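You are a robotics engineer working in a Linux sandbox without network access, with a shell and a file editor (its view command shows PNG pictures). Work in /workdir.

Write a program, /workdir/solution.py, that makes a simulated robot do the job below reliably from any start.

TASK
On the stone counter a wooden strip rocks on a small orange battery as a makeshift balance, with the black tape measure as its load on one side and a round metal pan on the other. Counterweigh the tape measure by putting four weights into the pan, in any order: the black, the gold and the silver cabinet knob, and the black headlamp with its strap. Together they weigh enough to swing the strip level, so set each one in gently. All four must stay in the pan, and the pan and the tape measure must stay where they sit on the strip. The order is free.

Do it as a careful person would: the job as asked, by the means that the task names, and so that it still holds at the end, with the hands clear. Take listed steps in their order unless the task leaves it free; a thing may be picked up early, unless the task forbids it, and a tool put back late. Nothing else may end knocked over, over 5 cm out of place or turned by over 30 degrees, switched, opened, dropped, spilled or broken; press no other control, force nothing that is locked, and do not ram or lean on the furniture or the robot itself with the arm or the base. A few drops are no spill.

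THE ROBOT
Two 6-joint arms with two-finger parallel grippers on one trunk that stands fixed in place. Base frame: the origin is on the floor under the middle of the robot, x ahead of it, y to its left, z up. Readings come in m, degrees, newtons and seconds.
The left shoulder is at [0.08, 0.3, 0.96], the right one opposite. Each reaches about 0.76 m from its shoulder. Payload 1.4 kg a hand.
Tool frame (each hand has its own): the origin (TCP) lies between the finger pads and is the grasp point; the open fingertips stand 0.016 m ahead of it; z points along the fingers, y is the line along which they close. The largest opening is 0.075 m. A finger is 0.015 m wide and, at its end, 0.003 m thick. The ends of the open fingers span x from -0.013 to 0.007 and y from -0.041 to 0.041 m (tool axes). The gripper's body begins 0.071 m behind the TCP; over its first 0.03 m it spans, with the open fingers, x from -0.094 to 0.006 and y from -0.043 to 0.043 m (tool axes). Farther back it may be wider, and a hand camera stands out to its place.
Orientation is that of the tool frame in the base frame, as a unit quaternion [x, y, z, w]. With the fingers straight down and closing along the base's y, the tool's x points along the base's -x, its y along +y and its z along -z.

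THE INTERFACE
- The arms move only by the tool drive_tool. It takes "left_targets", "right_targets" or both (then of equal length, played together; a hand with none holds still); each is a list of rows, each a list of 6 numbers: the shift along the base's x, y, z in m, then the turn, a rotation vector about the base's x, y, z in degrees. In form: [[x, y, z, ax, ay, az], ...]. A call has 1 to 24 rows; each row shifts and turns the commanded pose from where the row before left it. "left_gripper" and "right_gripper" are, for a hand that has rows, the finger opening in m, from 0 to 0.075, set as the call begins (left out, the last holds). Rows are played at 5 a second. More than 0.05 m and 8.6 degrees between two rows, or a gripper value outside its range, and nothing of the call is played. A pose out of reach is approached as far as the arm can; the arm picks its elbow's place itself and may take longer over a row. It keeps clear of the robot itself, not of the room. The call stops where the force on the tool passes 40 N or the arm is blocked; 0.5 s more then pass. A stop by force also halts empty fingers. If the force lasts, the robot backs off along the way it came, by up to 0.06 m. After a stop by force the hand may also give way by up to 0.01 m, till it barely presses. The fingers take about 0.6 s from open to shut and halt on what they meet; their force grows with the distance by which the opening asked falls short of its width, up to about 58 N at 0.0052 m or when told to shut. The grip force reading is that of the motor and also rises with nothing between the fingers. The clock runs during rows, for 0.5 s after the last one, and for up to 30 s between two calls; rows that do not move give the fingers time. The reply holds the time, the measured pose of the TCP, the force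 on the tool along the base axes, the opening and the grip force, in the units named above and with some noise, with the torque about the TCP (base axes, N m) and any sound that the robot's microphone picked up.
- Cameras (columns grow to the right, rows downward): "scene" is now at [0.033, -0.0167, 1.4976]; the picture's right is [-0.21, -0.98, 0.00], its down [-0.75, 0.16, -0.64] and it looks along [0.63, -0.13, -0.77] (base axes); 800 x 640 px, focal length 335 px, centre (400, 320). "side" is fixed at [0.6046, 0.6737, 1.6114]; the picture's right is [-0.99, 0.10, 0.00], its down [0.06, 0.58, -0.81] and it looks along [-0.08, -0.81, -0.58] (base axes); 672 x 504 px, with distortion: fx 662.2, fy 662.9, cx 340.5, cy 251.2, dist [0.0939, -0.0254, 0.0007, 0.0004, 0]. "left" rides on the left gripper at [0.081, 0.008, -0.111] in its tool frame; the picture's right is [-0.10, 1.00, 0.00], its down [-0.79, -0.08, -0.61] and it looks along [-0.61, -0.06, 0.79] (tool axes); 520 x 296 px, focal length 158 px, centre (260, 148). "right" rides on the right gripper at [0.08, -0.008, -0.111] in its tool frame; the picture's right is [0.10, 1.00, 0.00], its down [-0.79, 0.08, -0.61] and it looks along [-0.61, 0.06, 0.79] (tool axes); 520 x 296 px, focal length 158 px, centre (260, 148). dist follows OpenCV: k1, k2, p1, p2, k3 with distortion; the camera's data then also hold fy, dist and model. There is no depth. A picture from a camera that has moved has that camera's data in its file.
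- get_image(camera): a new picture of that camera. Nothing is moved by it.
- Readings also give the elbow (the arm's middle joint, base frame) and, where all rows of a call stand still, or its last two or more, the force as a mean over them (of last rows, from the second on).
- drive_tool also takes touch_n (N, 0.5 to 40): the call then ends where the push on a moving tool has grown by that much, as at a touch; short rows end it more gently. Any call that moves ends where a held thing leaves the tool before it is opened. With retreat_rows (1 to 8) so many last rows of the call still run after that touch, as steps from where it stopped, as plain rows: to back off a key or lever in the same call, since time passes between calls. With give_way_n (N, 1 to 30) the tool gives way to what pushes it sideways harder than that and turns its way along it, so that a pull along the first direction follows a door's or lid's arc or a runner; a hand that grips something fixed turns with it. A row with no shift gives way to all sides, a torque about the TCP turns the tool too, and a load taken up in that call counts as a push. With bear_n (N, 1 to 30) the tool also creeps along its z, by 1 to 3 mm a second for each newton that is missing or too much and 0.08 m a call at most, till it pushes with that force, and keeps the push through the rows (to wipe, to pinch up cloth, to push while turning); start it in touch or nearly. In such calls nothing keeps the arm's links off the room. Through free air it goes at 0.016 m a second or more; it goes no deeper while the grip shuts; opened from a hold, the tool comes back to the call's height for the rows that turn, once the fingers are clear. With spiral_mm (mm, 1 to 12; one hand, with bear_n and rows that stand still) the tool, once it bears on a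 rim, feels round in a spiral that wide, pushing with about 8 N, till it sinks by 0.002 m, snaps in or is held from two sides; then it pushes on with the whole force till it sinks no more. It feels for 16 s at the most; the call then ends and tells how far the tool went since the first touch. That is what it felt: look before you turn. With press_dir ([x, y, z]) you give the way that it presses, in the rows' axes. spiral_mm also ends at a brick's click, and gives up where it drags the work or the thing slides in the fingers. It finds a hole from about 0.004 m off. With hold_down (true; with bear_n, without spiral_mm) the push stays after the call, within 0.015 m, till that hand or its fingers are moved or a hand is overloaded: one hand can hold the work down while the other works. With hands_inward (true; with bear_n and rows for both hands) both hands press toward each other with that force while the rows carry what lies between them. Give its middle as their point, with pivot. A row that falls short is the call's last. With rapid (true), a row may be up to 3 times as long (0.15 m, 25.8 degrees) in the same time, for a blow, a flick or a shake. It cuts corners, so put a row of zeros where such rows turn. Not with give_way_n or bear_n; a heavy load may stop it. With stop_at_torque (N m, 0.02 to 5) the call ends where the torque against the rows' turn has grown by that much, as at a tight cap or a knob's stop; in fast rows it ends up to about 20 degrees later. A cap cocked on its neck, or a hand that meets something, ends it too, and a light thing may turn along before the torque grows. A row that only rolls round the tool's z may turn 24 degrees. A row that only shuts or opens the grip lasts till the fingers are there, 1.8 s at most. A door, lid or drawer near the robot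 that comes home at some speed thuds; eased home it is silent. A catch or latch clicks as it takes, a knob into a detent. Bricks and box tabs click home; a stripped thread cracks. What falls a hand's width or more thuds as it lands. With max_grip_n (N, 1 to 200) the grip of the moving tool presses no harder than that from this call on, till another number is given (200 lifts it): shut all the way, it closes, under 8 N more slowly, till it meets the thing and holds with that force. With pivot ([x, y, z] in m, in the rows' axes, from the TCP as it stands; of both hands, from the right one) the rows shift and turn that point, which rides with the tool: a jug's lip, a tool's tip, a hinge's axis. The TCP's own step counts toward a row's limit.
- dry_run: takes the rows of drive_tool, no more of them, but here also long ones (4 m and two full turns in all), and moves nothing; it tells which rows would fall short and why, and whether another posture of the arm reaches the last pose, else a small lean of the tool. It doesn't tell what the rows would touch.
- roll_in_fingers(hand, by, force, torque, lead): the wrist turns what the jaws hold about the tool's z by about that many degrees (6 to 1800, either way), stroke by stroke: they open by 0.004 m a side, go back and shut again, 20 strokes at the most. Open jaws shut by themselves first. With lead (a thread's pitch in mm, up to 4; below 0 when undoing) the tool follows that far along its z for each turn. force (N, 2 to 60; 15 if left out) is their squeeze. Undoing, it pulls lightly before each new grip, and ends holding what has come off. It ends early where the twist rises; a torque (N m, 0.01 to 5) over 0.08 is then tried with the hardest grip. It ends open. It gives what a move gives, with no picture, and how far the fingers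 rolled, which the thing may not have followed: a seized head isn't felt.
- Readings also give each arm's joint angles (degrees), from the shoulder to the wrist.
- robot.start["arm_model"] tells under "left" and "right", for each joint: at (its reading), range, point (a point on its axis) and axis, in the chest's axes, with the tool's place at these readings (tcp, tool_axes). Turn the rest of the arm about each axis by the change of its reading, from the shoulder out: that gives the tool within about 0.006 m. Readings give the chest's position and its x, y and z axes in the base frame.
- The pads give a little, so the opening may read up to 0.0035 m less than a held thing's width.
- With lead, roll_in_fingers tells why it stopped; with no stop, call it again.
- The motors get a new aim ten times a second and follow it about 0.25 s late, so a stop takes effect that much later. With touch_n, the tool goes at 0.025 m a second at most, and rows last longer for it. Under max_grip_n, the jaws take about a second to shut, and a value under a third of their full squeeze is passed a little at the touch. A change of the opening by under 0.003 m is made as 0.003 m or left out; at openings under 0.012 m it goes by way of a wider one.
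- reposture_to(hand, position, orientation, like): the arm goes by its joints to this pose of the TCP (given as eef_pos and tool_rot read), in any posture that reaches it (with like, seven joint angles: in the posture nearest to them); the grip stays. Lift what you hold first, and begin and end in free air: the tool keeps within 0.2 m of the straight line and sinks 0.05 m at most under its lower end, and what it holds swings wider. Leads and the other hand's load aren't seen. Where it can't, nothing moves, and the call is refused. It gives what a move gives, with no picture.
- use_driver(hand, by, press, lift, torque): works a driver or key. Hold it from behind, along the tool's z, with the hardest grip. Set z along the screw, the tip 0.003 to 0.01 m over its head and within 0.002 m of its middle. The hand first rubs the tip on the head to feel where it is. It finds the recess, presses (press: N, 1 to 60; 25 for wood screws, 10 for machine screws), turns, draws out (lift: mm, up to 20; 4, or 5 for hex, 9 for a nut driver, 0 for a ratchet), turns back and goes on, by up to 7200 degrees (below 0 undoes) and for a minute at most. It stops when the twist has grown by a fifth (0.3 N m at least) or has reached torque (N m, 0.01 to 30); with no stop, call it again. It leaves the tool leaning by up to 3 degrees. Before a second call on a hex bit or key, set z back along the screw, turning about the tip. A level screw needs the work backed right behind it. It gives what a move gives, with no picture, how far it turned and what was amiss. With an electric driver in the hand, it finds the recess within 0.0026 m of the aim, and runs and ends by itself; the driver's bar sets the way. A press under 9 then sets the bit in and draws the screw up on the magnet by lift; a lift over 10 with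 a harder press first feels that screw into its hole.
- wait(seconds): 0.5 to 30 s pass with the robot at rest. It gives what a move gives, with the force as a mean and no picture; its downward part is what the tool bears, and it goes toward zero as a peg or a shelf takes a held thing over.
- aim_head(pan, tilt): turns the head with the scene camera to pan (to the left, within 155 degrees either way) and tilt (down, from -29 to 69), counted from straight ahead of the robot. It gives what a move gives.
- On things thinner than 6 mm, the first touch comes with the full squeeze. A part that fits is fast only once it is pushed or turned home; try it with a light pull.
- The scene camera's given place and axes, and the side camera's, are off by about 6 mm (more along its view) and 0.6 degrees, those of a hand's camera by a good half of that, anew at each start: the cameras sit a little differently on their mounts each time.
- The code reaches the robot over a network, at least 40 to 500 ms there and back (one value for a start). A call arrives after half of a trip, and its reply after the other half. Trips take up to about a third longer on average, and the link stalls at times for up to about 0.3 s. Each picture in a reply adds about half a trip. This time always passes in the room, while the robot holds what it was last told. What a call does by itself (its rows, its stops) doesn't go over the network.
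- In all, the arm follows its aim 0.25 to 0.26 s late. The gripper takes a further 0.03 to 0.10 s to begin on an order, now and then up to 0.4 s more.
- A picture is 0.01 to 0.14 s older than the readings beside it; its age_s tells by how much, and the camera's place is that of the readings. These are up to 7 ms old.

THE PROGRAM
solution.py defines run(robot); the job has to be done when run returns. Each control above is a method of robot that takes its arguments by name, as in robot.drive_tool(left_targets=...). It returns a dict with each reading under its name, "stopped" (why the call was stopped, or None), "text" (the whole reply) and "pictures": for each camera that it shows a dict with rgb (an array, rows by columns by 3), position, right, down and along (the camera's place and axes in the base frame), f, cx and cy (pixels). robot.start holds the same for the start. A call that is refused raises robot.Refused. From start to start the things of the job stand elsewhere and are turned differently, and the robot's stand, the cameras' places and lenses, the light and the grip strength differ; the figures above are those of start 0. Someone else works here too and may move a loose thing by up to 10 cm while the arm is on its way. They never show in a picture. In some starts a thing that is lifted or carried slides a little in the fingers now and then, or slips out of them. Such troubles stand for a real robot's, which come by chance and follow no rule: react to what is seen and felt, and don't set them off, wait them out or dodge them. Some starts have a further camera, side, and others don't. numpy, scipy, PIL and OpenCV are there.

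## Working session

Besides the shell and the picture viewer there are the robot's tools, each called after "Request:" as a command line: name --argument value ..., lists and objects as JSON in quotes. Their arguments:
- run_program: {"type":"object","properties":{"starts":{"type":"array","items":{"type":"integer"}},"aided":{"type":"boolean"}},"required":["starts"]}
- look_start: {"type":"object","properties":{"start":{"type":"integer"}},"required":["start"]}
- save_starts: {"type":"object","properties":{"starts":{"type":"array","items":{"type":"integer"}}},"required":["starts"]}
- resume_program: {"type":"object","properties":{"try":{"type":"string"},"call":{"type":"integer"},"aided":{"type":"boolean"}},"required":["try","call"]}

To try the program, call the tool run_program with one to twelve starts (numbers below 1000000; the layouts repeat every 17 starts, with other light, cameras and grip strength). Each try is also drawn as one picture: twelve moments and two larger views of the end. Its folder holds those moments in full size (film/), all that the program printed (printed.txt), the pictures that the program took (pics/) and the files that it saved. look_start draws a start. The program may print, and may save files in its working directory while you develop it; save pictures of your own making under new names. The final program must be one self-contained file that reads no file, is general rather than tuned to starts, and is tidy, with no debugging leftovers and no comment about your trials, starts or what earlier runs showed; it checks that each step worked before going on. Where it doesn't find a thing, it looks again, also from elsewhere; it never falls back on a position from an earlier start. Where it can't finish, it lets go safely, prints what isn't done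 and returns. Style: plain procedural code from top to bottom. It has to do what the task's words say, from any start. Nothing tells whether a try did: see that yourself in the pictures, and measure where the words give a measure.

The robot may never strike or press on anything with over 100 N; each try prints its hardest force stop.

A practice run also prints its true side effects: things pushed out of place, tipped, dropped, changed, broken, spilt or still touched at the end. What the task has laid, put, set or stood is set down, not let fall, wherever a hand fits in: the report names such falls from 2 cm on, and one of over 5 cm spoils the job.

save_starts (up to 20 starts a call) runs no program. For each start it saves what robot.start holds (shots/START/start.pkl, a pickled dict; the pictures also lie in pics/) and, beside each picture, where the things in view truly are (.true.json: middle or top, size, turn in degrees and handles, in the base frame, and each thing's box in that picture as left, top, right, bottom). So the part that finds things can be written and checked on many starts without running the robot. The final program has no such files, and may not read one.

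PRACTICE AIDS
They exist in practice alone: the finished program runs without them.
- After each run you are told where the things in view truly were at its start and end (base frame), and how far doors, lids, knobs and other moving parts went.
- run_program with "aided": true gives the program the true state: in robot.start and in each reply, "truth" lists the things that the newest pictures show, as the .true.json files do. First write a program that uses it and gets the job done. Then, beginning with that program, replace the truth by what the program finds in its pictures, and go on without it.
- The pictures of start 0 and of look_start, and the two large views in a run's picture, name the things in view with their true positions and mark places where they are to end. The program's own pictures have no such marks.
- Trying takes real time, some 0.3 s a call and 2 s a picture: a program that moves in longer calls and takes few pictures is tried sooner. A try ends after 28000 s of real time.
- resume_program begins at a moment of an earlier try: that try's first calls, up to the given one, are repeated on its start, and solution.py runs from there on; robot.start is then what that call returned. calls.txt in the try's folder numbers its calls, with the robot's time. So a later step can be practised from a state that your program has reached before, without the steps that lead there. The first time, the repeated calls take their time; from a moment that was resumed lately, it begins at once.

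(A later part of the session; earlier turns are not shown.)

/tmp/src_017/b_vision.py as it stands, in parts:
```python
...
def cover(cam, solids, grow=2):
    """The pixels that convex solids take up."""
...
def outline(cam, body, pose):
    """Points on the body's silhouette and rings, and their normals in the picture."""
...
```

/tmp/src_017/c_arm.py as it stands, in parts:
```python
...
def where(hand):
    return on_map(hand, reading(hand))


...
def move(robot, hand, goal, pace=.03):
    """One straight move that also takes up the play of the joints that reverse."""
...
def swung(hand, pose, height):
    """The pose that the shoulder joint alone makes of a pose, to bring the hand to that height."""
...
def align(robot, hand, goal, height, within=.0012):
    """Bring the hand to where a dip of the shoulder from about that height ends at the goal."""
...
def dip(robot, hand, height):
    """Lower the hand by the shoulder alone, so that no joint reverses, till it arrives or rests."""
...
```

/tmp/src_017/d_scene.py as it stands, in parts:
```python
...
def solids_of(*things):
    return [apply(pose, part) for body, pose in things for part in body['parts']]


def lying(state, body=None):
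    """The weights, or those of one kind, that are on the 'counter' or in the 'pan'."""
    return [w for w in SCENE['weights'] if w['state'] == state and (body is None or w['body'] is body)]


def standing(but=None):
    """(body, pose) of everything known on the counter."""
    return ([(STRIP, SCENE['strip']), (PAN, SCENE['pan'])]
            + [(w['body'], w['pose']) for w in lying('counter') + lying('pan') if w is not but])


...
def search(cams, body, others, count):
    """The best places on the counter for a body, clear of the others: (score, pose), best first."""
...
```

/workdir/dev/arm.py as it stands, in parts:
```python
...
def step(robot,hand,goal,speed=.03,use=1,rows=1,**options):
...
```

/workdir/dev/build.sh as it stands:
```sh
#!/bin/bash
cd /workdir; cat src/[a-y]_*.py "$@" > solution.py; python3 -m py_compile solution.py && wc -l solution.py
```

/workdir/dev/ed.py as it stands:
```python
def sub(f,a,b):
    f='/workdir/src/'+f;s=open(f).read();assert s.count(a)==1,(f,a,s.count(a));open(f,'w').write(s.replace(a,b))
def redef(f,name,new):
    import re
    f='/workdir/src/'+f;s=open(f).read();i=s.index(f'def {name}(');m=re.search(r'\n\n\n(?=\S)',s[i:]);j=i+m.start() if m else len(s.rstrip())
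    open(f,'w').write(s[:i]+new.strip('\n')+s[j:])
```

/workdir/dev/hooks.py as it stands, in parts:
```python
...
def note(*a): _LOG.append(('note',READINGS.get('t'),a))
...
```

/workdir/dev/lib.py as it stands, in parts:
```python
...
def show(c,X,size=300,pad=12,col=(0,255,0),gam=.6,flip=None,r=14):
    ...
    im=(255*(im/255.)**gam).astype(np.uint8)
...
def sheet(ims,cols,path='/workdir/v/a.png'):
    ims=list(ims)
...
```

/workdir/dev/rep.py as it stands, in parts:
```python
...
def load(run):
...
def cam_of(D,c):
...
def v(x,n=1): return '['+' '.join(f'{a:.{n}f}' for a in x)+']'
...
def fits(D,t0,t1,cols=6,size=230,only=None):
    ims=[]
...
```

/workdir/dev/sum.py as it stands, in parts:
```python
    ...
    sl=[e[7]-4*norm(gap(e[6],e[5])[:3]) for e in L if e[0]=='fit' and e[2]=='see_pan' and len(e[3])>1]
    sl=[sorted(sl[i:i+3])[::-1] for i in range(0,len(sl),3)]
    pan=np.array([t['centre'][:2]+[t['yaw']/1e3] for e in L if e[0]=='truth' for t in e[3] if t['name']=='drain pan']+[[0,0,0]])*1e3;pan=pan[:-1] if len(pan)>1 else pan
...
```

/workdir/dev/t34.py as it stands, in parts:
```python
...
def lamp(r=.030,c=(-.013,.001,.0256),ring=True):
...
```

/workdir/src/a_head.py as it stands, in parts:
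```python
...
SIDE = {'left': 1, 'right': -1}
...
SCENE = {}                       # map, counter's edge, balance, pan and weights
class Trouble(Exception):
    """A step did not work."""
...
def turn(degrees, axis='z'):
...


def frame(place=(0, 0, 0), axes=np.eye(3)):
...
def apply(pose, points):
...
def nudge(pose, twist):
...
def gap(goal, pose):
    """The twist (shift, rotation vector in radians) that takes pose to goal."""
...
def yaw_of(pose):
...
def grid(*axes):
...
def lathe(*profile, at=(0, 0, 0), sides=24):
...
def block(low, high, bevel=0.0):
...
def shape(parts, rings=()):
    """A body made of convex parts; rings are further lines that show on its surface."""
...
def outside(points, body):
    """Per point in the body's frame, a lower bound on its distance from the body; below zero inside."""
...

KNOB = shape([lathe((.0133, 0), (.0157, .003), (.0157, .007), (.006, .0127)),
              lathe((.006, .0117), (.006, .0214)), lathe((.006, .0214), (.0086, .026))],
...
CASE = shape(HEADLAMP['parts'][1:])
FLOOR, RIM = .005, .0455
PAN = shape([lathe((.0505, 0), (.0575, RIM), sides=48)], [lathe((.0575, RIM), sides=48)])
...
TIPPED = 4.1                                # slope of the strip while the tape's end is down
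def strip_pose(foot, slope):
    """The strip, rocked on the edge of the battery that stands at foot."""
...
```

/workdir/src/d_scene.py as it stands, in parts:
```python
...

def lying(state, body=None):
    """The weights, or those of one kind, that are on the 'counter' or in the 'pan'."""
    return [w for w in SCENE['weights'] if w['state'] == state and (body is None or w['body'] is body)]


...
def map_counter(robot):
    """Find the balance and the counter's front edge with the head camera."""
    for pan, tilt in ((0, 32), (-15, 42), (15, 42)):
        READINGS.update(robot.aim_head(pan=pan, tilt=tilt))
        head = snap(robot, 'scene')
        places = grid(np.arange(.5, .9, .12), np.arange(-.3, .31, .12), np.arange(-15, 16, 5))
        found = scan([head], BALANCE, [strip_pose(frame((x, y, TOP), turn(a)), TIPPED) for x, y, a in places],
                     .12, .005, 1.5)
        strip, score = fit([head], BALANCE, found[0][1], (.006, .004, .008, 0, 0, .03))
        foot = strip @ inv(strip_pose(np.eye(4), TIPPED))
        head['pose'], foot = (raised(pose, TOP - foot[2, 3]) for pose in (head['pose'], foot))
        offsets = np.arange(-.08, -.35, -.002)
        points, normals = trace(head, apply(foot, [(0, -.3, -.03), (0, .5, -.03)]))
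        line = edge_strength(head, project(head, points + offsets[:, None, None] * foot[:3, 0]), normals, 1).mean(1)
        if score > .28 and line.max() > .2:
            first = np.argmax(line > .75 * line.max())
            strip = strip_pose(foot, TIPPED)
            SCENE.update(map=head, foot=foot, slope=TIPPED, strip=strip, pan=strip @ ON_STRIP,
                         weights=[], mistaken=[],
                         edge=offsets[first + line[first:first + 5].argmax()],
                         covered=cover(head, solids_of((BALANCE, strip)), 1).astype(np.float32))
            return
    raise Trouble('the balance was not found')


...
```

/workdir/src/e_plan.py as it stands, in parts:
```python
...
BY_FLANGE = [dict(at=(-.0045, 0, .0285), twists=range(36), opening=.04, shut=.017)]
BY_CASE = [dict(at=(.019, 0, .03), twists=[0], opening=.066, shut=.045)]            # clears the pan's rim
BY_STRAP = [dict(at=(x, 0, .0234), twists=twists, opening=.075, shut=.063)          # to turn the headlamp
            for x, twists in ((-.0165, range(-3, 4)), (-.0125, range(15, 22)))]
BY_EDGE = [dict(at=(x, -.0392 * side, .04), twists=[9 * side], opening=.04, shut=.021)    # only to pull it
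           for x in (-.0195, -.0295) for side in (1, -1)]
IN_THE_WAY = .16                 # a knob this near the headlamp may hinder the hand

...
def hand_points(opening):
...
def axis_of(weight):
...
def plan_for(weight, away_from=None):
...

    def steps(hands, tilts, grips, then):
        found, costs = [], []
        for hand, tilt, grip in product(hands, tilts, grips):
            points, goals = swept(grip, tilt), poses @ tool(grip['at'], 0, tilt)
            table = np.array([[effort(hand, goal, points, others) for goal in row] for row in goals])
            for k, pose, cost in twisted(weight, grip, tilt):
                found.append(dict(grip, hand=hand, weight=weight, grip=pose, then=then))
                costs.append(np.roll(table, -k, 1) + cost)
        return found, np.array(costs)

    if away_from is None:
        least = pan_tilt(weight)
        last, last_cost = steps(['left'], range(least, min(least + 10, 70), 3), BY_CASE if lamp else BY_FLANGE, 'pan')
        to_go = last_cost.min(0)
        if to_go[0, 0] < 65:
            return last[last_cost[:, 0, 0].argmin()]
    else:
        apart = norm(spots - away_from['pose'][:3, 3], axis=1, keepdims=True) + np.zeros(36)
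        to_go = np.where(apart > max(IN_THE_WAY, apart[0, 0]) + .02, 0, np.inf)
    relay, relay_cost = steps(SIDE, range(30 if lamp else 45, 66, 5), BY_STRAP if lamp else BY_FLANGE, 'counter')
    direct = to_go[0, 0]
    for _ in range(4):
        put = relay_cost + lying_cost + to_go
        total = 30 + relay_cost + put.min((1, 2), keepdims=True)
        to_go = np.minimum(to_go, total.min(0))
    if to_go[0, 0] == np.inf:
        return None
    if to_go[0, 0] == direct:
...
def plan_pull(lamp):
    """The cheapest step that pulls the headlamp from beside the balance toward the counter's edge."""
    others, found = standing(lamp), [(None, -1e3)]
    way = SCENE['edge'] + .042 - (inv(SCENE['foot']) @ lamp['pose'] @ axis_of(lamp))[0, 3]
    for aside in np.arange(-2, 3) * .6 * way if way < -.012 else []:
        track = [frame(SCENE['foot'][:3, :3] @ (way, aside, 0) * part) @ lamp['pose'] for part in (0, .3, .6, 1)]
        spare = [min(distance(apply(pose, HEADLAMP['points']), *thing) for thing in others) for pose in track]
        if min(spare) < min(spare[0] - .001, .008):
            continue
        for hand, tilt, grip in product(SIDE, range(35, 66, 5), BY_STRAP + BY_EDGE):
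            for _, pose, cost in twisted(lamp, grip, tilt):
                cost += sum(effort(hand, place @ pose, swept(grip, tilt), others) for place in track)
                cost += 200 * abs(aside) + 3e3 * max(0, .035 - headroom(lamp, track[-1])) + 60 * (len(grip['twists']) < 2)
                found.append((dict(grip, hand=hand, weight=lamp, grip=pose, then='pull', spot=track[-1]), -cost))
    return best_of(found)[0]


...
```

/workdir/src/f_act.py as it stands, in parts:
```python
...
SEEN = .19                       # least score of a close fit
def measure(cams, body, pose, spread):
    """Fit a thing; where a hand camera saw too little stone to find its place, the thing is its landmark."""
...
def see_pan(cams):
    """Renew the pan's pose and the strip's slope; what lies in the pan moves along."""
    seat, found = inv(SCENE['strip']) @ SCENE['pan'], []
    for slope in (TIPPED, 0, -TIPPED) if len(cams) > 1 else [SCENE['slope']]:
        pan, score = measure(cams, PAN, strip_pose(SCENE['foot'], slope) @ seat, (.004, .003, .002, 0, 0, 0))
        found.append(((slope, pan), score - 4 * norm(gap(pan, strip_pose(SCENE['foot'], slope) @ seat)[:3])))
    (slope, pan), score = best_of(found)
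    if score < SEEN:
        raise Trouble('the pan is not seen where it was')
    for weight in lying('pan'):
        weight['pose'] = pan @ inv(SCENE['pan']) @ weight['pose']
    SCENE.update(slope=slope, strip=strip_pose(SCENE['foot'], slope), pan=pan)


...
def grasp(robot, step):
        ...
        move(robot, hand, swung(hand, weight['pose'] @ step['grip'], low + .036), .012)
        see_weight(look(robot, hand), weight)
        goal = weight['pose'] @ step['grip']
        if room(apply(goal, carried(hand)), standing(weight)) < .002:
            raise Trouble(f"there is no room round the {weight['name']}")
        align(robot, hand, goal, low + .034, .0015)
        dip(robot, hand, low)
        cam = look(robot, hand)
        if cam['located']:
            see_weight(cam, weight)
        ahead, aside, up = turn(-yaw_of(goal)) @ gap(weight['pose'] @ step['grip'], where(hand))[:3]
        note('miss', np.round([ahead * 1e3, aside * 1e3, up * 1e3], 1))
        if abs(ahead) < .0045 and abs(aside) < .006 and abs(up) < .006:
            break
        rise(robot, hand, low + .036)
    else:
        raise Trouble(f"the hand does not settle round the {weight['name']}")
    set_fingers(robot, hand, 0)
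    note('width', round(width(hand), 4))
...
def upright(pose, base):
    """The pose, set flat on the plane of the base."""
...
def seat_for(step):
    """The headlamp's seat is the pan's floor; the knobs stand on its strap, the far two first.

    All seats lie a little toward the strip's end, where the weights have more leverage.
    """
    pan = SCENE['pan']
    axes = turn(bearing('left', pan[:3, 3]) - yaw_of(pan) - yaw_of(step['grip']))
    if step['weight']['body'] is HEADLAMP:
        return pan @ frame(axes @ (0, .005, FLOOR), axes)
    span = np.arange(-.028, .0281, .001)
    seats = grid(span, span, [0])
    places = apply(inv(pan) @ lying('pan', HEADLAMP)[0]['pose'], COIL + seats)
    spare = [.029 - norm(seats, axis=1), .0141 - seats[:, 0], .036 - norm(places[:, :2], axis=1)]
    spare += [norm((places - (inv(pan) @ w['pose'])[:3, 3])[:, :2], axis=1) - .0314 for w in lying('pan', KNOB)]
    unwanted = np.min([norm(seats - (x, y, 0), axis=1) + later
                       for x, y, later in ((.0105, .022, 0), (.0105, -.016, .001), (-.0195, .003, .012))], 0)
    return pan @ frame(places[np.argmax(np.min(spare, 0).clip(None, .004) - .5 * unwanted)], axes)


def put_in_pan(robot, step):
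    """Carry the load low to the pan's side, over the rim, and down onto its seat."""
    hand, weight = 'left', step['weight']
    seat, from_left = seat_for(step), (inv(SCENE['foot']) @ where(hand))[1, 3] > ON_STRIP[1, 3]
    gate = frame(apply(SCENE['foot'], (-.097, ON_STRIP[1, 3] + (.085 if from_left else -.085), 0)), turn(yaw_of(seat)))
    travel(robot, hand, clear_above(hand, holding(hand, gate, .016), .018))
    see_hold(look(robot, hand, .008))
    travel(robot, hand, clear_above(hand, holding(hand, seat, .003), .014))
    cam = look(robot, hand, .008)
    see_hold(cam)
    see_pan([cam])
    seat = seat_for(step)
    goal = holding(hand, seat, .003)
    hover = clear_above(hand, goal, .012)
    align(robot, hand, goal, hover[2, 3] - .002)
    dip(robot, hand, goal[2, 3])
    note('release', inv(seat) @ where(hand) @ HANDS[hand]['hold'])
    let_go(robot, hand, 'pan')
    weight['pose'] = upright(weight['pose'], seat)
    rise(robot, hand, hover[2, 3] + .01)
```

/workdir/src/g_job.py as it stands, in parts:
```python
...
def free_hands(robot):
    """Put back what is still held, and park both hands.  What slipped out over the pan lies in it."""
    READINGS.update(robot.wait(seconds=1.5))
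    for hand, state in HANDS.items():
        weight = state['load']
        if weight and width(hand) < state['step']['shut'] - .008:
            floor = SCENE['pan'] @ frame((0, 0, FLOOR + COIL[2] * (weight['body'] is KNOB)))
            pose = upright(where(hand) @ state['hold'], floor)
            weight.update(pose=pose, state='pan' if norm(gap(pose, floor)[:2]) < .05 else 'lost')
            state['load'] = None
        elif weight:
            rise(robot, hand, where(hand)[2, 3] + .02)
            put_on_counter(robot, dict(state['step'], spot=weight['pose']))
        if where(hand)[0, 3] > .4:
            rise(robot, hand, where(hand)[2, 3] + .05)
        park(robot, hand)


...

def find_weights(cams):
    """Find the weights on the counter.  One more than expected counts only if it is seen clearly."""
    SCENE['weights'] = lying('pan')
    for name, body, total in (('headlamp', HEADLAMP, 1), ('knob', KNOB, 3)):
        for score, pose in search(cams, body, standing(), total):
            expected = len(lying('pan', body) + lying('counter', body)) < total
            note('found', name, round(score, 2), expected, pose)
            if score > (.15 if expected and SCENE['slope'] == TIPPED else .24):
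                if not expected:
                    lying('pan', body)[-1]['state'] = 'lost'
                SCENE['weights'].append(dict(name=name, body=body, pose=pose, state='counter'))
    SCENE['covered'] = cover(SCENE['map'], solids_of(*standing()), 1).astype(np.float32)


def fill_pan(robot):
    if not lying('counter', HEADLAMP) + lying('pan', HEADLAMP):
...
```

```bash
cd /workdir && python3 - <<'E'
exec(open('/workdir/dev/rep.py').read().split("if __name__")[0])
D=load('018_start46');last=None
for e in D['log']:
    if e[1] is None or e[1]>375: continue
    if e[0]=='truth':
        for t in e[3]:
            if t['name']=='headlamp':
                now=np.r_[np.array(t['centre'])*1e3,t['yaw']-90,t['tilt']]
                if last is None or abs(now-last).max()>3: print(f'{e[1]:.0f} TRUE',v(now,0));last=now
    if e[0]=='note' and e[2][0] in('step','TROUBLE','miss'): print(f'{e[1]:.0f}',*e[2])
    if e[0]=='fit' and e[2]=='see_weight': print(f'{e[1]:.0f}   fit {e[7]:.2f} loc',e[3][0]['located'],v(e[6][:3,3]*1e3,0),f'{yaw_of(e[6]):.0f}',v((gap(e[6],e[5])*U)[[0,1,5]],0))
fits(D,150,275,only='see_weight')
E
```

```text
9 TRUE [618 2 933 -173 0]
40 step left headlamp counter
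74   fit 0.31 loc True [630 -0 915] -172 [2 -2 1]
78   fit 0.21 loc True [629 0 915] -172 [-1 0 -0]
89 miss [-0.5  2.2  2.7]
95 TRUE [614 2 956 -173 1]
104 TRUE [602 181 961 -200 3]
115 TRUE [608 176 933 -199 0]
115   fit 0.26 loc True [617 174 915] 152 [4 -8 -6]
115 step left headlamp counter
132   fit 0.28 loc True [617 181 915] 157 [0 7 5]
136   fit 0.29 loc True [617 181 915] 159 [-0 -0 2]
145   fit 0.27 loc True [619 181 915] 159 [2 1 0]
145 miss [ 3.5 -0.8  4.1]
151 TRUE [605 176 951 -194 1]
157 TRUE [600 279 965 -263 7]
166 TRUE [593 279 933 -267 0]
166   fit 0.25 loc True [602 289 915] 93 [-0 -0 1]
166 step left headlamp counter
188   fit 0.27 loc True [603 290 915] 93 [2 1 1]
191   fit 0.14 loc False [618 295 914] 98 [14 5 5]
191 TROUBLE the headlamp is not seen where it was
222 step left headlamp counter
258   fit 0.27 loc True [603 291 915] 93 [0 -1 1]
262   fit 0.28 loc True [604 291 915] 95 [1 -0 2]
272   fit 0.19 loc True [604 291 915] 96 [0 0 1]
272 TROUBLE the headlamp is not seen where it was
302 step left headlamp counter
338   fit 0.28 loc True [604 291 915] 92 [0 -1 2]
342   fit 0.30 loc True [604 290 915] 93 [-0 -1 1]
351   fit 0.29 loc True [605 290 915] 92 [1 0 -2]
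351 miss [0.7 2.7 1.4]
357 TRUE [573 279 953 88 1]
362 TRUE [618 273 954 7 2]
372 TRUE [621 274 933 8 0]
372   fit 0.33 loc True [638 280 915] 10 [2 1 0]
372 step left headlamp pan
```

View /workdir/v/a.png

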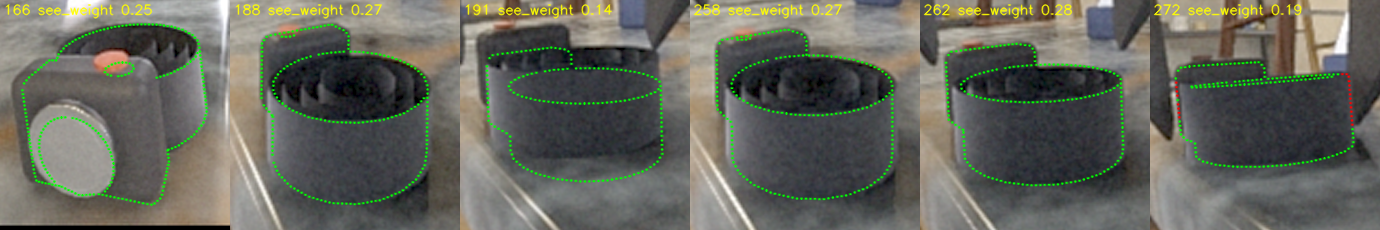

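```bash
cd /workdir && grep -n "HEADLAMP\|KNOB\|COIL" src/[c-g]_*.py | cut -c1-190
```

```text
src/d_scene.py:76:    cell, pitch, blur, yaws = (.07, .005, 1.5, np.arange(0, 360, 20)) if body is HEADLAMP else (.03, .0025, 1, [0])
src/d_scene.py:83:            pose, _ = fit(cams, body, pose, (.003, .003, 0, 0, 0, .15 * (body is HEADLAMP)))
src/d_scene.py:84:            doubts = sum(norm(pose[:3, 3] - place) < .012 for place in SCENE['mistaken'] if body is KNOB)
src/e_plan.py:36:    return frame(COIL * (1, 1, 0) * (weight['body'] is HEADLAMP))
src/e_plan.py:43:        spare = outside(apply(pose, hand_points(grip['opening'])), CASE).min() if weight['body'] is HEADLAMP else 1
src/e_plan.py:74:    place = SCENE['pan'][:3, 3] + turn(heading) @ ((.019, 0, .038) if weight['body'] is HEADLAMP else (0, 0, .06))
src/e_plan.py:84:    lamp, others, axis = weight['body'] is HEADLAMP, standing(weight), axis_of(weight)
src/e_plan.py:133:        spare = [min(distance(apply(pose, HEADLAMP['points']), *thing) for thing in others) for pose in track]
src/e_plan.py:146:    first, *rest = sorted(lying('counter'), key=lambda w: (w['body'] is not HEADLAMP, -w['pose'][1, 3]))
src/e_plan.py:147:    lamp = first['body'] is HEADLAMP
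src/f_act.py:89:    spread = (.005, .005, 0, 0, 0, .1 * (weight['body'] is HEADLAMP))
src/f_act.py:102:                      (.002, .001, .003) + ((.03, .08, .03) if body is HEADLAMP else (0, 0, 0)))
src/f_act.py:213:    if step['weight']['body'] is HEADLAMP:
src/f_act.py:217:    places = apply(inv(pan) @ lying('pan', HEADLAMP)[0]['pose'], COIL + seats)
src/f_act.py:219:    spare += [norm((places - (inv(pan) @ w['pose'])[:3, 3])[:, :2], axis=1) - .0314 for w in lying('pan', KNOB)]
src/g_job.py:21:            floor = SCENE['pan'] @ frame((0, 0, FLOOR + COIL[2] * (weight['body'] is KNOB)))
src/g_job.py:54:    for name, body, total in (('headlamp', HEADLAMP, 1), ('knob', KNOB, 3)):
src/g_job.py:66:    if not lying('counter', HEADLAMP) + lying('pan', HEADLAMP):
```

```bash
cd /workdir && python3 - <<'E'
exec(open('/workdir/dev/ed.py').read())
s=open('/workdir/src/a_head.py').read()
i=s.index('KNOB = shape');j=s.index('FLOOR, RIM =')
s=s[:i]+'''def headlamp(pose, top):
    """The headlamp as it rests in some pose: rolled strap, case and lens.  Top is the strap's upper face."""
    parts = [apply(pose, part) for part in (lathe((.031, -COIL[2]), (.031, 0), at=COIL),
                                            block((.0173, -.021, 0), (.036, .021, .0347), .0028),
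                                            lathe((.011, .034), (.011, .041), sides=12)[:, ::-1] + (0, 0, .0173))]
    rings = [apply(pose, lathe((.0045, 0), at=(.027, .011, .036), sides=12)), apply(top, lathe((.031, 0))),
             apply(pose, lathe((.0115, .041))[:, ::-1] + (0, 0, .0173))]
    return dict(shape(parts, rings), top=top, case=shape(parts[1:]))


KNOB = shape([lathe((.0133, 0), (.0157, .003), (.0157, .007), (.006, .0127)),
              lathe((.006, .0117), (.006, .0214)), lathe((.006, .0214), (.0086, .026))],
             [lathe((.0157, .0062)), lathe((.0138, .0085)), lathe((.0086, .026))])
COIL = np.array([-.0125, 0, .026])          # top of the headlamp's rolled strap; its lens faces +x
HEADLAMP = headlamp(np.eye(4), frame(COIL))
SLANT = frame((COIL[0], 0, .0304), turn(-8.7, 'y'))
UPTURNED = headlamp(SLANT @ frame((-COIL[0], 0, 0), turn(180, 'x')), SLANT)
'''+s[j:]
open('/workdir/src/a_head.py','w').write(s)
sub('d_scene.py','''def lying(state, body=None):''','''def lying(state, name=None):''')
sub('d_scene.py','''(body is None or w['body'] is body)]''','''name in (None, w['name'])]''')
sub('d_scene.py',"(.07, .005, 1.5, np.arange(0, 360, 20)) if body is HEADLAMP else (.03, .0025, 1, [0])","(.03, .0025, 1, [0]) if body is KNOB else (.07, .005, 1.5, np.arange(0, 360, 20))")
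sub('d_scene.py',".15 * (body is HEADLAMP)",".15 * (body is not KNOB)")
sub('d_scene.py',"weights=[], mistaken=[],","weights=[], mistaken=[], dropped=False,")
sub('e_plan.py','''IN_THE_WAY = .16 ''','''KNOB['grips'] = dict(pan=BY_FLANGE, counter=BY_FLANGE, pull=[])
HEADLAMP['grips'] = dict(pan=BY_CASE, counter=BY_STRAP, pull=BY_STRAP + BY_EDGE)
UPTURNED['grips'] = dict(pan=[dict(BY_CASE[0], at=(.021, 0, .0355))], counter=BY_STRAP, pull=BY_STRAP)
IN_THE_WAY = .16 ''')
sub('e_plan.py',"frame(COIL * (1, 1, 0) * (weight['body'] is HEADLAMP))","frame(COIL * (1, 1, 0) * (weight['name'] == 'headlamp'))")
sub('e_plan.py',"""        spare = outside(apply(pose, hand_points(grip['opening'])), CASE).min() if weight['body'] is HEADLAMP else 1
""","""        points = apply(pose, hand_points(grip['opening']))
        spare = outside(points, weight['body']['case']).min() if weight['name'] == 'headlamp' else 1
""")
sub('e_plan.py',"((.019, 0, .038) if weight['body'] is HEADLAMP else (0, 0, .06))","((0, 0, .06) if weight['name'] == 'knob' else (.019, 0, .038))")
sub('e_plan.py',"lamp, others, axis = weight['body'] is HEADLAMP, standing(weight), axis_of(weight)","others, axis = standing(weight), axis_of(weight)")
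sub('e_plan.py',"def steps(hands, tilts, grips, then):","def steps(hands, tilts, then):")
sub('e_plan.py',"product(hands, tilts, grips)","product(hands, tilts, weight['body']['grips'][then])")
sub('e_plan.py',"BY_CASE if lamp else BY_FLANGE, 'pan')","'pan')")
sub('e_plan.py',"range(30 if lamp else 45, 66, 5), BY_STRAP if lamp else BY_FLANGE, 'counter')","range(45 if weight['name'] == 'knob' else 30, 66, 5), 'counter')")
sub('e_plan.py',"apply(pose, HEADLAMP['points'])","apply(pose, lamp['body']['points'])")
sub('e_plan.py',"range(35, 66, 5), BY_STRAP + BY_EDGE)","range(35, 66, 5), lamp['body']['grips']['pull'])")
sub('e_plan.py',"(w['body'] is not HEADLAMP, -w","(w['name'] == 'knob', -w")
sub('e_plan.py',"lamp = first['body'] is HEADLAMP","lamp = first['name'] == 'headlamp'")
redef('f_act.py','see_weight','''
def see_weight(cam, weight, needed=True):
    """Renew the pose of a weight on the counter from a close picture."""
    spread = (.005, .005, 0, 0, 0, .1 * (weight['name'] == 'headlamp'))
    pose, score = measure([cam], weight['body'], weight['pose'], spread)
    if score > SEEN:
        weight['pose'] = pose
    elif needed:
        SCENE['mistaken'].append(weight['pose'][:3, 3])
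        raise Trouble(f"the {weight['name']} is not seen where it was")
''')
sub('f_act.py',"""        if cam['located']:
            see_weight(cam, weight)
""","""        if cam['located']:
            see_weight(cam, weight, needed=False)
""")
sub('f_act.py',"((.03, .08, .03) if body is HEADLAMP else (0, 0, 0))","((0, 0, 0) if body is KNOB else (.03, .08, .03))")
sub('f_act.py',"if step['weight']['body'] is HEADLAMP:","if step['weight']['name'] == 'headlamp':")
sub('f_act.py',"axes @ (0, .005, FLOOR)","axes @ (-.0005, .004, FLOOR)")
sub('f_act.py',"""    span = np.arange(-.028, .0281, .001)
    seats = grid(span, span, [0])
    places = apply(inv(pan) @ lying('pan', HEADLAMP)[0]['pose'], COIL + seats)
""","""    lamp, span = lying('pan', 'headlamp')[0], np.arange(-.028, .0281, .001)
    seats = grid(span, span, [0])
    places = apply(inv(pan) @ lamp['pose'] @ lamp['body']['top'], seats)
""")
sub('f_act.py',"lying('pan', KNOB)","lying('pan', 'knob')")
sub('f_act.py',"""    align(robot, hand, goal, hover[2, 3] - .002)
    dip(""","""    align(robot, hand, goal, hover[2, 3] - .002)
    if hover[2, 3] > goal[2, 3] + .04:
        move(robot, hand, swung(hand, where(hand), goal[2, 3] + .022), .008)
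        align(robot, hand, goal, goal[2, 3] + .022, .002)
    dip(""")
sub('f_act.py',"""    weight['pose'] = upright(weight['pose'], seat)
""","""    weight['pose'] = upright(nudge(seat, gap(weight['pose'], seat) * .6), seat)
""")
sub('g_job.py',"""            weight.update(pose=pose, state='pan' if norm(gap(pose, floor)[:2]) < .05 else 'lost')
            state['load'] = None
""","""            over_pan = where(hand)[2, 3] > floor[2, 3] + .02 and norm(gap(pose, floor)[:2]) < .075
            weight.update(pose=frame(floor[:3, 3], pose[:3, :3]), state='pan' if over_pan else 'lost')
            state['load'], SCENE['dropped'] = None, True
""")
sub('g_job.py',"(weight['body'] is KNOB)","(weight['name'] == 'knob')")
redef('g_job.py','find_weights','''
def find_weights(cams):
    """Find the weights on the counter.  One more than expected counts only if it is seen clearly."""
    SCENE['weights'] = lying('pan')
    for name, bodies, total in (('headlamp', [HEADLAMP] + [UPTURNED] * SCENE['dropped'], 1), ('knob', [KNOB], 3)):
        found = [(score, pose, body) for body in bodies for score, pose in search(cams, body, standing(), total)]
        for score, pose, body in sorted(found, key=lambda f: -f[0])[:total]:
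            expected = len(lying('pan', name) + lying('counter', name)) < total
            note('found', name, round(score, 2), expected, pose, [round(f[0], 2) for f in found])
            if score > (.15 if expected and SCENE['slope'] == TIPPED else .23):
                if not expected:
                    lying('pan', name)[-1]['state'] = 'lost'
                SCENE['weights'].append(dict(name=name, body=body, pose=pose, state='counter'))
    SCENE['covered'] = cover(SCENE['map'], solids_of(*standing()), 1).astype(np.float32)
''')
sub('g_job.py',"lying('counter', HEADLAMP) + lying('pan', HEADLAMP)","lying('counter', 'headlamp') + lying('pan', 'headlamp')")
sub('f_act.py',"(TIPPED, 0, -TIPPED)","(TIPPED, 1.5, 0, -TIPPED)")
E
sed -i 's/sl\[i:i+3\])\[::-1\] for i in range(0,len(sl),3)/sl[i:i+4])[::-1] for i in range(0,len(sl),4)/' dev/sum.py
cat > dev/t46.py <<'E'
exec(open('/workdir/dev/rep.py').read().split("if __name__")[0])
for run,ts in (('018_start42',(33,141,300)),('018_start41',(33,)),('018_start50',(40,))):
  D=load(run);S=[e for e in D['log'] if e[0]=='fit' and e[2]=='see_pan' and len(e[3])>1]
  for t in ts:
    e=min(S,key=lambda e:abs(e[1]-t));cams=[cam_of(D,c) for c in e[3]];SCENE.update(D['scene'],weights=[],mistaken=[]);SCENE['strip']=strip_pose(SCENE['foot'],TIPPED);SCENE['pan']=e[6]
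    R=[search(cams,b,standing(),1)[0] for b in(HEADLAMP,UPTURNED)]
    print(run,round(e[1]),[(round(s,3),v(p[:2,3]*1e3,0),round(yaw_of(p))) for s,p in R],flush=True)
    if t==141: sheet([show(c,outline(c,UPTURNED,R[1][1])[0],260,r=10) for c in cams[:1]+cams[-3:]],4)
E
python3 dev/t46.py; grep -n "" runs/018_start42/calls.txt | sed -n 58,70p | cut -c1-140
```

```text
018_start42 34 [(np.float64(0.302), '[589 43]', -11), (np.float64(0.219), '[586 41]', -10)]
018_start42 141 [(np.float64(0.194), '[560 123]', 130), (np.float64(0.314), '[559 121]', 129)]
018_start42 363 [(np.float64(0.178), '[558 131]', 131), (np.float64(0.307), '[558 129]', 132)]
018_start41 37 [(np.float64(0.324), '[559 52]', 178), (np.float64(0.259), '[560 52]', -179)]
018_start50 39 [(np.float64(0.309), '[616 -57]', -99), (np.float64(0.25), '[613 -55]', -96)]
58:58 124.5 s drive_tool
59:59 127.5 s drive_tool
60:60 127.7 s get_image
61:61 129.9 s drive_tool
62:62 130.2 s get_image
63:63 133.6 s drive_tool
64:64 135.5 s drive_tool
65:65 138.2 s drive_tool
66:66 138.4 s get_image
67:67 141.1 s drive_tool
68:68 141.3 s get_image
69:69 173.9 s drive_tool
70:70 176.3 s drive_tool
```

View /workdir/v/a.png

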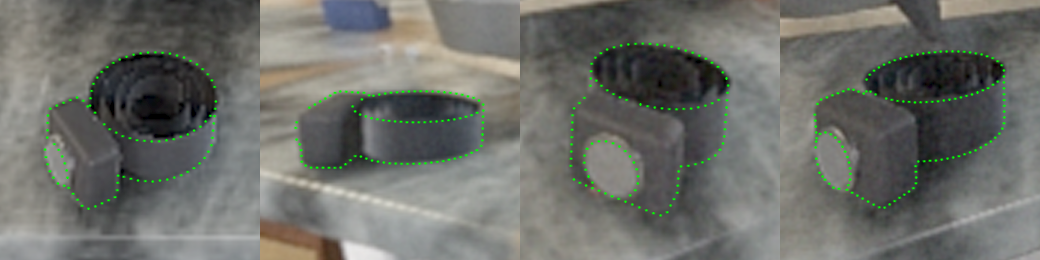

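```bash
cd /workdir && cat > dev/resume_hook.py <<'E'

_map=map_counter
def map_counter(robot):
    _map(robot);SCENE['dropped']=True
_run2=run
def run(robot):
    class R(_Robot): pass
    r=R(robot)
    for h in SIDE: robot.drive_tool(**{h+'_targets':[[0.]*6]*4,h+'_gripper':.075})
    r.start=dict(robot.wait(seconds=.5),pictures={h:robot.get_image(camera=h)['pictures'][h] for h in SIDE})
    _run2(r)
E
dev/build.sh dev/hooks.py dev/resume_hook.py; sed -n 52,58p runs/018_start42/calls.txt
```

```text
1205 solution.py
52 114.2 s drive_tool
53 115.8 s drive_tool
54 117.9 s wait
55 119.6 s drive_tool
56 123.0 s drive_tool
57 123.2 s get_image
58 124.5 s drive_tool
```

Request:
resume_program --try "018_start42" --call 57 --aided true

```text
start 42: the program ran to its end; ended at 534 s after 216 calls; force stops 0; side effects: drain pan was pushed out of place; picture: runs/019_start42/film.png
truly, at the start (base frame, m): cabinet knob middle [0.57, -0.031, 0.928], turned 83.0 degrees; drain pan middle [0.66, 0.15, 0.98], turned -90.0 degrees; cabinet knob middle [0.549, -0.165, 0.928], turned 17.0 degrees; cabinet knob middle [0.567, -0.305, 0.928], turned -41.0 degrees; headlamp middle [0.575, 0.04, 0.933], turned 82.0 degrees; tape measure middle [0.66, -0.19, 0.953], turned -90.0 degrees; cap nut middle [0.722, 0.387, 0.919], turned -90.0 degrees; cap nut middle [0.731, 0.364, 0.919], turned -90.0 degrees; nine volt battery middle [0.66, -0.03, 0.923], turned 0.0 degrees; marked trim strip middle [0.66, -0.031, 0.939], turned -90.0 degrees; lamp bracket middle [0.801, 0.326, 0.935], turned -70.0 degrees
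truly, at the end (base frame, m): cabinet knob middle [0.68, 0.186, 0.994], turned 102.0 degrees; drain pan middle [0.682, 0.162, 0.967], turned -92.0 degrees; cabinet knob middle [0.677, 0.153, 0.995], turned 44.0 degrees; cabinet knob middle [0.65, 0.176, 0.99], turned 7.0 degrees; headlamp middle [0.678, 0.165, 0.963], turned -102.0 degrees; tape measure middle [0.657, -0.189, 0.963], turned -91.0 degrees; cap nut middle [0.722, 0.387, 0.919], turned -90.0 degrees
truly, parts that move: pliers handle turns from 0 (shut) to 30 (open) degrees: 0 at the start, 0 to 0 on the way, 0 at the end
Done: the weights are in the pan and the strip has swung level.
```

```bash
cd /workdir && dev/build.sh dev/hooks.py; cp -r src /tmp/src_020
```

```text
1194 solution.py
```

Request:
run_program --starts '[47,48,49,51,52,53,54,55,56,57,63,67]' --aided true

```text
start 47: the program ran to its end; ended at 563 s after 222 calls; force stops 0; side effects: none; picture: runs/020_start47/film.png
truly, at the start (base frame, m): cabinet knob middle [0.598, -0.085, 0.928], turned -149.0 degrees; drain pan middle [0.66, 0.1, 0.98], turned -90.0 degrees; cabinet knob middle [0.525, -0.191, 0.928], turned 63.0 degrees; cabinet knob middle [0.592, -0.28, 0.928], turned -114.0 degrees; headlamp middle [0.542, -0.003, 0.933], turned -92.0 degrees; tape measure middle [0.66, -0.24, 0.953], turned -90.0 degrees; cap nut middle [0.722, 0.337, 0.919], turned -90.0 degrees; cap nut middle [0.731, 0.314, 0.919], turned -90.0 degrees; nine volt battery middle [0.66, -0.08, 0.923], turned 0.0 degrees; marked trim strip middle [0.66, -0.081, 0.939], turned -90.0 degrees; lamp bracket middle [0.801, 0.276, 0.935], turned -70.0 degrees
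truly, at the end (base frame, m): cabinet knob middle [0.671, 0.126, 0.989], turned -146.0 degrees; drain pan middle [0.662, 0.103, 0.968], turned -88.0 degrees; cabinet knob middle [0.655, 0.088, 0.988], turned 98.0 degrees; cabinet knob middle [0.638, 0.116, 0.989], turned -64.0 degrees; headlamp middle [0.66, 0.109, 0.967], turned 73.0 degrees; tape measure middle [0.66, -0.239, 0.962], turned -90.0 degrees
truly, parts that move: pliers handle turns from 0 (shut) to 30 (open) degrees: 0 at the start, 0 to 0 on the way, 0 at the end
Done: the weights are in the pan and the strip has swung level.

start 48: the program ran to its end; ended at 701 s after 233 calls; force stops 0; side effects: none; picture: runs/020_start48/film.png
truly, at the start (base frame, m): cabinet knob middle [0.5, -0.036, 0.928], turned -52.0 degrees; drain pan middle [0.61, 0.15, 0.98], turned -90.0 degrees; cabinet knob middle [0.552, -0.103, 0.928], turned 103.0 degrees; cabinet knob middle [0.547, -0.182, 0.928], turned 64.0 degrees; headlamp middle [0.501, 0.092, 0.933], turned 6.0 degrees; tape measure middle [0.61, -0.19, 0.953], turned -90.0 degrees; cap nut middle [0.672, 0.387, 0.919], turned -90.0 degrees; cap nut middle [0.681, 0.364, 0.919], turned -90.0 degrees; lamp bracket middle [0.751, 0.326, 0.935], turned -70.0 degrees; nine volt battery middle [0.61, -0.03, 0.923], turned 0.0 degrees; marked trim strip middle [0.61, -0.031, 0.939], turned -90.0 degrees
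truly, at the end (base frame, m): cabinet knob middle [0.617, 0.177, 0.989], turned -27.0 degrees; drain pan middle [0.611, 0.153, 0.968], turned -89.0 degrees; cabinet knob middle [0.604, 0.143, 0.988], turned 108.0 degrees; cabinet knob middle [0.582, 0.166, 0.988], turned 106.0 degrees; headlamp middle [0.608, 0.157, 0.967], turned 74.0 degrees; tape measure middle [0.61, -0.189, 0.962], turned -90.0 degrees; cap nut middle [0.672, 0.387, 0.919], turned -90.0 degrees; cap nut middle [0.681, 0.364, 0.919], turned -90.0 degrees
truly, parts that move: pliers handle turns from 0 (shut) to 30 (open) degrees: 0 at the start, 0 to 0 on the way, 0 at the end
126 the knob is not seen where it was
371 the knob is not seen where it was
445 the knob is not seen where it was
Done: the weights are in the pan and the strip has swung level.

start 49: the simulator could not run this start; take another

start 51: the program ran to its end; ended at 393 s after 171 calls; force stops 0; side effects: none; picture: runs/020_start51/film.png
truly, at the start (base frame, m): cabinet knob middle [0.583, -0.084, 0.928], turned 121.0 degrees; drain pan middle [0.71, 0.1, 0.98], turned -90.0 degrees; cabinet knob middle [0.599, -0.151, 0.928], turned -164.0 degrees; cabinet knob middle [0.61, -0.317, 0.928], turned -93.0 degrees; headlamp middle [0.588, 0.037, 0.933], turned 112.0 degrees; tape measure middle [0.71, -0.24, 0.953], turned -90.0 degrees; nine volt battery middle [0.71, -0.08, 0.923], turned 0.0 degrees; marked trim strip middle [0.71, -0.081, 0.939], turned -90.0 degrees
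truly, at the end (base frame, m): cabinet knob middle [0.714, 0.128, 0.989], turned 145.0 degrees; drain pan middle [0.709, 0.103, 0.968], turned -90.0 degrees; cabinet knob middle [0.7, 0.093, 0.988], turned -141.0 degrees; cabinet knob middle [0.679, 0.119, 0.989], turned -59.0 degrees; headlamp middle [0.707, 0.105, 0.967], turned 68.0 degrees; tape measure middle [0.71, -0.239, 0.962], turned -90.0 degrees
truly, parts that move: pliers handle turns from 0 (shut) to 30 (open) degrees: 0 at the start, 0 to 0 on the way, 0 at the end
Done: the weights are in the pan and the strip has swung level.

start 52: the simulator could not run this start; take another

start 53: the program ran to its end; ended at 950 s after 273 calls; force stops 0; side effects: headlamp was dropped, not set down; headlamp was let fall 6 cm into its place; picture: runs/020_start53/film.png
truly, at the start (base frame, m): cabinet knob middle [0.541, 0.031, 0.928], turned 28.0 degrees; drain pan middle [0.66, 0.2, 0.98], turned -90.0 degrees; cabinet knob middle [0.557, -0.032, 0.928], turned 137.0 degrees; cabinet knob middle [0.582, -0.136, 0.928], turned -177.0 degrees; headlamp middle [0.554, 0.128, 0.933], turned 3.0 degrees; tape measure middle [0.66, -0.14, 0.953], turned -90.0 degrees; cap nut middle [0.722, 0.437, 0.919], turned -90.0 degrees; nine volt battery middle [0.66, 0.02, 0.923], turned 0.0 degrees; marked trim strip middle [0.66, 0.019, 0.939], turned -90.0 degrees; lamp bracket middle [0.801, 0.376, 0.935], turned -70.0 degrees
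truly, at the end (base frame, m): cabinet knob middle [0.541, 0.031, 0.928], turned 28.0 degrees; drain pan middle [0.661, 0.2, 0.98], turned -90.0 degrees; cabinet knob middle [0.557, -0.032, 0.928], turned 137.0 degrees; cabinet knob middle [0.582, -0.136, 0.928], turned -177.0 degrees; headlamp middle [0.594, 0.111, 0.95], turned 84.0 degrees; tape measure middle [0.66, -0.14, 0.953], turned -90.0 degrees; cap nut middle [0.722, 0.437, 0.919], turned -90.0 degrees; cap nut middle [0.731, 0.414, 0.919], turned -90.0 degrees
146 the left hand was stopped: stopped in row 5 (left hand): the held thing left the tool; the commanded pose is now the measured one
174 the headlamp was not found
268 the headlamp is not seen where it was
297 the headlamp was not found
355 the headlamp was not found
446 the headlamp is not seen where it was
478 the headlamp was not found
571 the headlamp is not seen where it was
634 the headlamp is not seen where it was
702 the headlamp is not seen where it was
732 the headlamp was not found
792 the headlamp was not found
883 the headlamp is not seen where it was
913 the headlamp was not found
Not done: the strip was not seen level; 0 of the 4 weights were set into the pan.

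start 54: the program did not end by itself; ended at 32 s after 20 calls; force stops 0; side effects: none; picture: runs/020_start54/film.png
truly, at the start (base frame, m): cabinet knob middle [0.48, -0.076, 0.928], turned -66.0 degrees; drain pan middle [0.61, 0.15, 0.98], turned -90.0 degrees; cabinet knob middle [0.551, -0.11, 0.928], turned 71.0 degrees; cabinet knob middle [0.506, -0.186, 0.928], turned 134.0 degrees; headlamp middle [0.513, 0.033, 0.933], turned -179.0 degrees; tape measure middle [0.61, -0.19, 0.953], turned -90.0 degrees; cap nut middle [0.672, 0.387, 0.919], turned -90.0 degrees; cap nut middle [0.681, 0.364, 0.919], turned -90.0 degrees; nine volt battery middle [0.61, -0.03, 0.923], turned 0.0 degrees; marked trim strip middle [0.61, -0.031, 0.939], turned -90.0 degrees; lamp bracket middle [0.751, 0.326, 0.935], turned -70.0 degrees
truly, at the end (base frame, m): cabinet knob middle [0.48, -0.076, 0.928], turned -66.0 degrees; drain pan middle [0.61, 0.15, 0.98], turned -90.0 degrees; cabinet knob middle [0.551, -0.11, 0.928], turned 71.0 degrees; cabinet knob middle [0.506, -0.186, 0.928], turned 134.0 degrees; headlamp middle [0.513, 0.033, 0.933], turned -179.0 degrees; tape measure middle [0.61, -0.19, 0.953], turned -90.0 degrees; marked trim strip middle [0.61, -0.031, 0.939], turned -90.0 degrees; nine volt battery middle [0.61, -0.03, 0.923], turned 0.0 degrees; pendant lamp middle [0.75, 0.106, 1.662], turned -90.0 degrees; cap nut middle [0.681, 0.364, 0.919], turned -90.0 degrees; cap nut middle [0.672, 0.387, 0.919], turned -90.0 degrees; lamp bracket middle [0.751, 0.326, 0.935], turned -70.0 degrees

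start 55: the simulator could not run this start; take another

start 56: the program ran to its end; ended at 581 s after 228 calls; force stops 0; side effects: none; picture: runs/020_start56/film.png
truly, at the start (base frame, m): cabinet knob middle [0.583, -0.075, 0.928], turned 63.0 degrees; drain pan middle [0.66, 0.15, 0.98], turned -90.0 degrees; cabinet knob middle [0.542, -0.134, 0.928], turned -33.0 degrees; cabinet knob middle [0.568, -0.265, 0.928], turned 146.0 degrees; headlamp middle [0.54, 0.086, 0.933], turned -80.0 degrees; tape measure middle [0.66, -0.19, 0.953], turned -90.0 degrees; nine volt battery middle [0.66, -0.03, 0.923], turned 0.0 degrees; marked trim strip middle [0.66, -0.031, 0.939], turned -90.0 degrees; lamp bracket middle [0.801, 0.326, 0.935], turned -70.0 degrees
truly, at the end (base frame, m): cabinet knob middle [0.673, 0.168, 0.993], turned 86.0 degrees; drain pan middle [0.669, 0.148, 0.972], turned -95.0 degrees; cabinet knob middle [0.664, 0.132, 0.992], turned -7.0 degrees; cabinet knob middle [0.643, 0.158, 0.993], turned -169.0 degrees; headlamp middle [0.665, 0.147, 0.972], turned 77.0 degrees; tape measure middle [0.659, -0.189, 0.959], turned -90.0 degrees
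truly, parts that move: pliers handle turns from 0 (shut) to 30 (open) degrees: 0 at the start, 0 to 0 on the way, 0 at the end
157 the right hand was stopped: stopped in row 12 (right hand): the held thing left the tool; the commanded pose is now the measured one
246 the left hand was stopped: stopped in row 7 (left hand): the held thing left the tool; the commanded pose is now the measured one
Done: the weights are in the pan and the strip has swung level.

start 57: the program ran to its end; ended at 1166 s after 326 calls; force stops 0; side effects: cabinet knob on the floor; picture: runs/020_start57/film.png
truly, at the start (base frame, m): cabinet knob middle [0.525, -0.059, 0.928], turned -77.0 degrees; drain pan middle [0.66, 0.15, 0.98], turned -90.0 degrees; cabinet knob middle [0.586, -0.08, 0.928], turned 121.0 degrees; cabinet knob middle [0.565, -0.274, 0.928], turned 168.0 degrees; headlamp middle [0.586, 0.03, 0.933], turned 5.0 degrees; tape measure middle [0.66, -0.19, 0.953], turned -90.0 degrees; cap nut middle [0.722, 0.387, 0.919], turned -90.0 degrees; cap nut middle [0.731, 0.364, 0.919], turned -90.0 degrees; nine volt battery middle [0.66, -0.03, 0.923], turned 0.0 degrees; marked trim strip middle [0.66, -0.031, 0.939], turned -90.0 degrees; lamp bracket middle [0.801, 0.326, 0.935], turned -70.0 degrees
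truly, at the end (base frame, m): cabinet knob middle [0.661, 0.173, 1.002], turned -51.0 degrees; drain pan middle [0.658, 0.151, 0.98], turned -90.0 degrees; cabinet knob middle [0.653, 0.137, 1.0], turned 137.0 degrees; cabinet knob middle [-0.138, -0.248, 0.013], turned -58.0 degrees; headlamp middle [0.654, 0.153, 0.98], turned 75.0 degrees; tape measure middle [0.66, -0.19, 0.953], turned -90.0 degrees; cap nut middle [0.722, 0.387, 0.919], turned -90.0 degrees
truly, parts that move: pliers handle turns from 0 (shut) to 30 (open) degrees: 0 at the start, 0 to 0 on the way, 0 at the end
337 the right hand was stopped: stopped in row 1 (right hand): the held thing left the tool; the commanded pose is now the measured one
429 there is no room to take the knob
825 there is no room to take the knob
Not done: the strip was not seen level; 3 of the 4 weights were set into the pan.

start 63: the simulator could not run this start; take another

start 67: the program did not end by itself; ended at 35 s after 20 calls; force stops 0; side effects: none; picture: runs/020_start67/film.png
truly, at the start (base frame, m): cabinet knob middle [0.647, -0.146, 0.928], turned 83.0 degrees; drain pan middle [0.71, 0.1, 0.98], turned -90.0 degrees; cabinet knob middle [0.582, -0.212, 0.928], turned 31.0 degrees; cabinet knob middle [0.625, -0.324, 0.928], turned 44.0 degrees; headlamp middle [0.612, -0.058, 0.933], turned -6.0 degrees; tape measure middle [0.71, -0.24, 0.953], turned -90.0 degrees; cap nut middle [0.772, 0.337, 0.919], turned -90.0 degrees; cap nut middle [0.781, 0.314, 0.919], turned -90.0 degrees; nine volt battery middle [0.71, -0.08, 0.923], turned 0.0 degrees; marked trim strip middle [0.71, -0.081, 0.939], turned -90.0 degrees
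truly, at the end (base frame, m): cabinet knob middle [0.647, -0.146, 0.928], turned 83.0 degrees; drain pan middle [0.71, 0.1, 0.98], turned -90.0 degrees; cabinet knob middle [0.582, -0.212, 0.928], turned 31.0 degrees; cabinet knob middle [0.625, -0.324, 0.928], turned 44.0 degrees; headlamp middle [0.612, -0.058, 0.933], turned -6.0 degrees; tape measure middle [0.71, -0.24, 0.953], turned -90.0 degrees; marked trim strip middle [0.71, -0.081, 0.939], turned -90.0 degrees; nine volt battery middle [0.71, -0.08, 0.923], turned 0.0 degrees
```

```bash
cd /workdir; free -m; cat /sys/fs/cgroup/memory.max /sys/fs/cgroup/memory.events /sys/fs/cgroup/memory.peak 2>/dev/null; df -h /workdir /tmp | cat; du -sh runs; for s in 54 67; do ls runs/020_start$s; tail -n 5 runs/020_start$s/printed.txt; tail -n 2 runs/020_start$s/calls.txt; done; ls -d runs/020*; python3 dev/sum.py "020_*" | cut -c1-200
```

```text
               total        used        free      shared  buff/cache   available
Mem:            3984         311        3482          13         418        3673
Swap:              0           0           0
Filesystem      Size  Used Avail Use% Mounted on
/dev/vda        252G  6.0G   76G   8% /
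/dev/vda        252G  6.0G   76G   8% /
4.3G	runs
calls.txt
film
film.png
pics
printed.txt
solution.py
19 31.4 s drive_tool
20 31.5 s get_image
calls.txt
film
film.png
pics
printed.txt
solution.py
19 34.8 s drive_tool
20 35.0 s get_image
runs/020_start47
runs/020_start48
runs/020_start49
runs/020_start51
runs/020_start52
runs/020_start53
runs/020_start54
runs/020_start55
runs/020_start56
runs/020_start57
runs/020_start63
runs/020_start67
start47 Lh~Rh~LhLkLkRk~Lk rel xy2.5 z-1.1..5.1 miss [5.2 2.7 2.6] fit k0.28 h0.28 p0.41 found 0.28/0.21 slope 0.33+0.00 pan [2 3 2] unloc 3/52 []
start48 LhLkLkLkLkLkRk~Lk rel xy2.7 z2.3..4.3 miss [3.3 3.1 2.5] fit k0.07 h0.29 p0.45 found 0.15/0.16 slope 0.31+0.01 pan [1 3 1] unloc 2/57 ['126 the knob is not seen where it was', '371 the knob is
start51 LhLkLkRk~Lk rel xy1.8 z1.7..5.7 miss [2.3 2.4 0.8] fit k0.22 h0.23 p0.41 found 0.30/0.19 slope 0.37+0.00 pan [1 3 0] unloc 6/38 []
start53 Lh~LhLh~Lh~Lh~Lh~LhLh~ rel xy0.0 z3.0..3.0 miss [1.2 2.5 2.6] fit k1.00 h0.05 p1.00 found 0.14/0.00 slope 0.31+0.05 pan [1 0 0] unloc 0/73 ['146 the commanded pose is now the measured one', '1
start56 Lh~Rh~LhLkLkRk~Lk rel xy1.8 z-0.1..3.7 miss [1.8 2.0 1.8] fit k0.25 h0.25 p0.45 found 0.30/0.19 slope 0.37+0.04 pan [9 4 5] unloc 1/55 ['157 the commanded pose is now the measured one', '246 t
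start57 Lh~LhLkLkRk~ rel xy2.7 z3.0..3.7 miss [2.6 1.7 3.0] fit k0.25 h0.30 p0.39 found 0.13/0.15 slope 0.31+0.05 pan [2 1 0] unloc 1/83 ['337 the commanded pose is now the measured one', '429 there i
```

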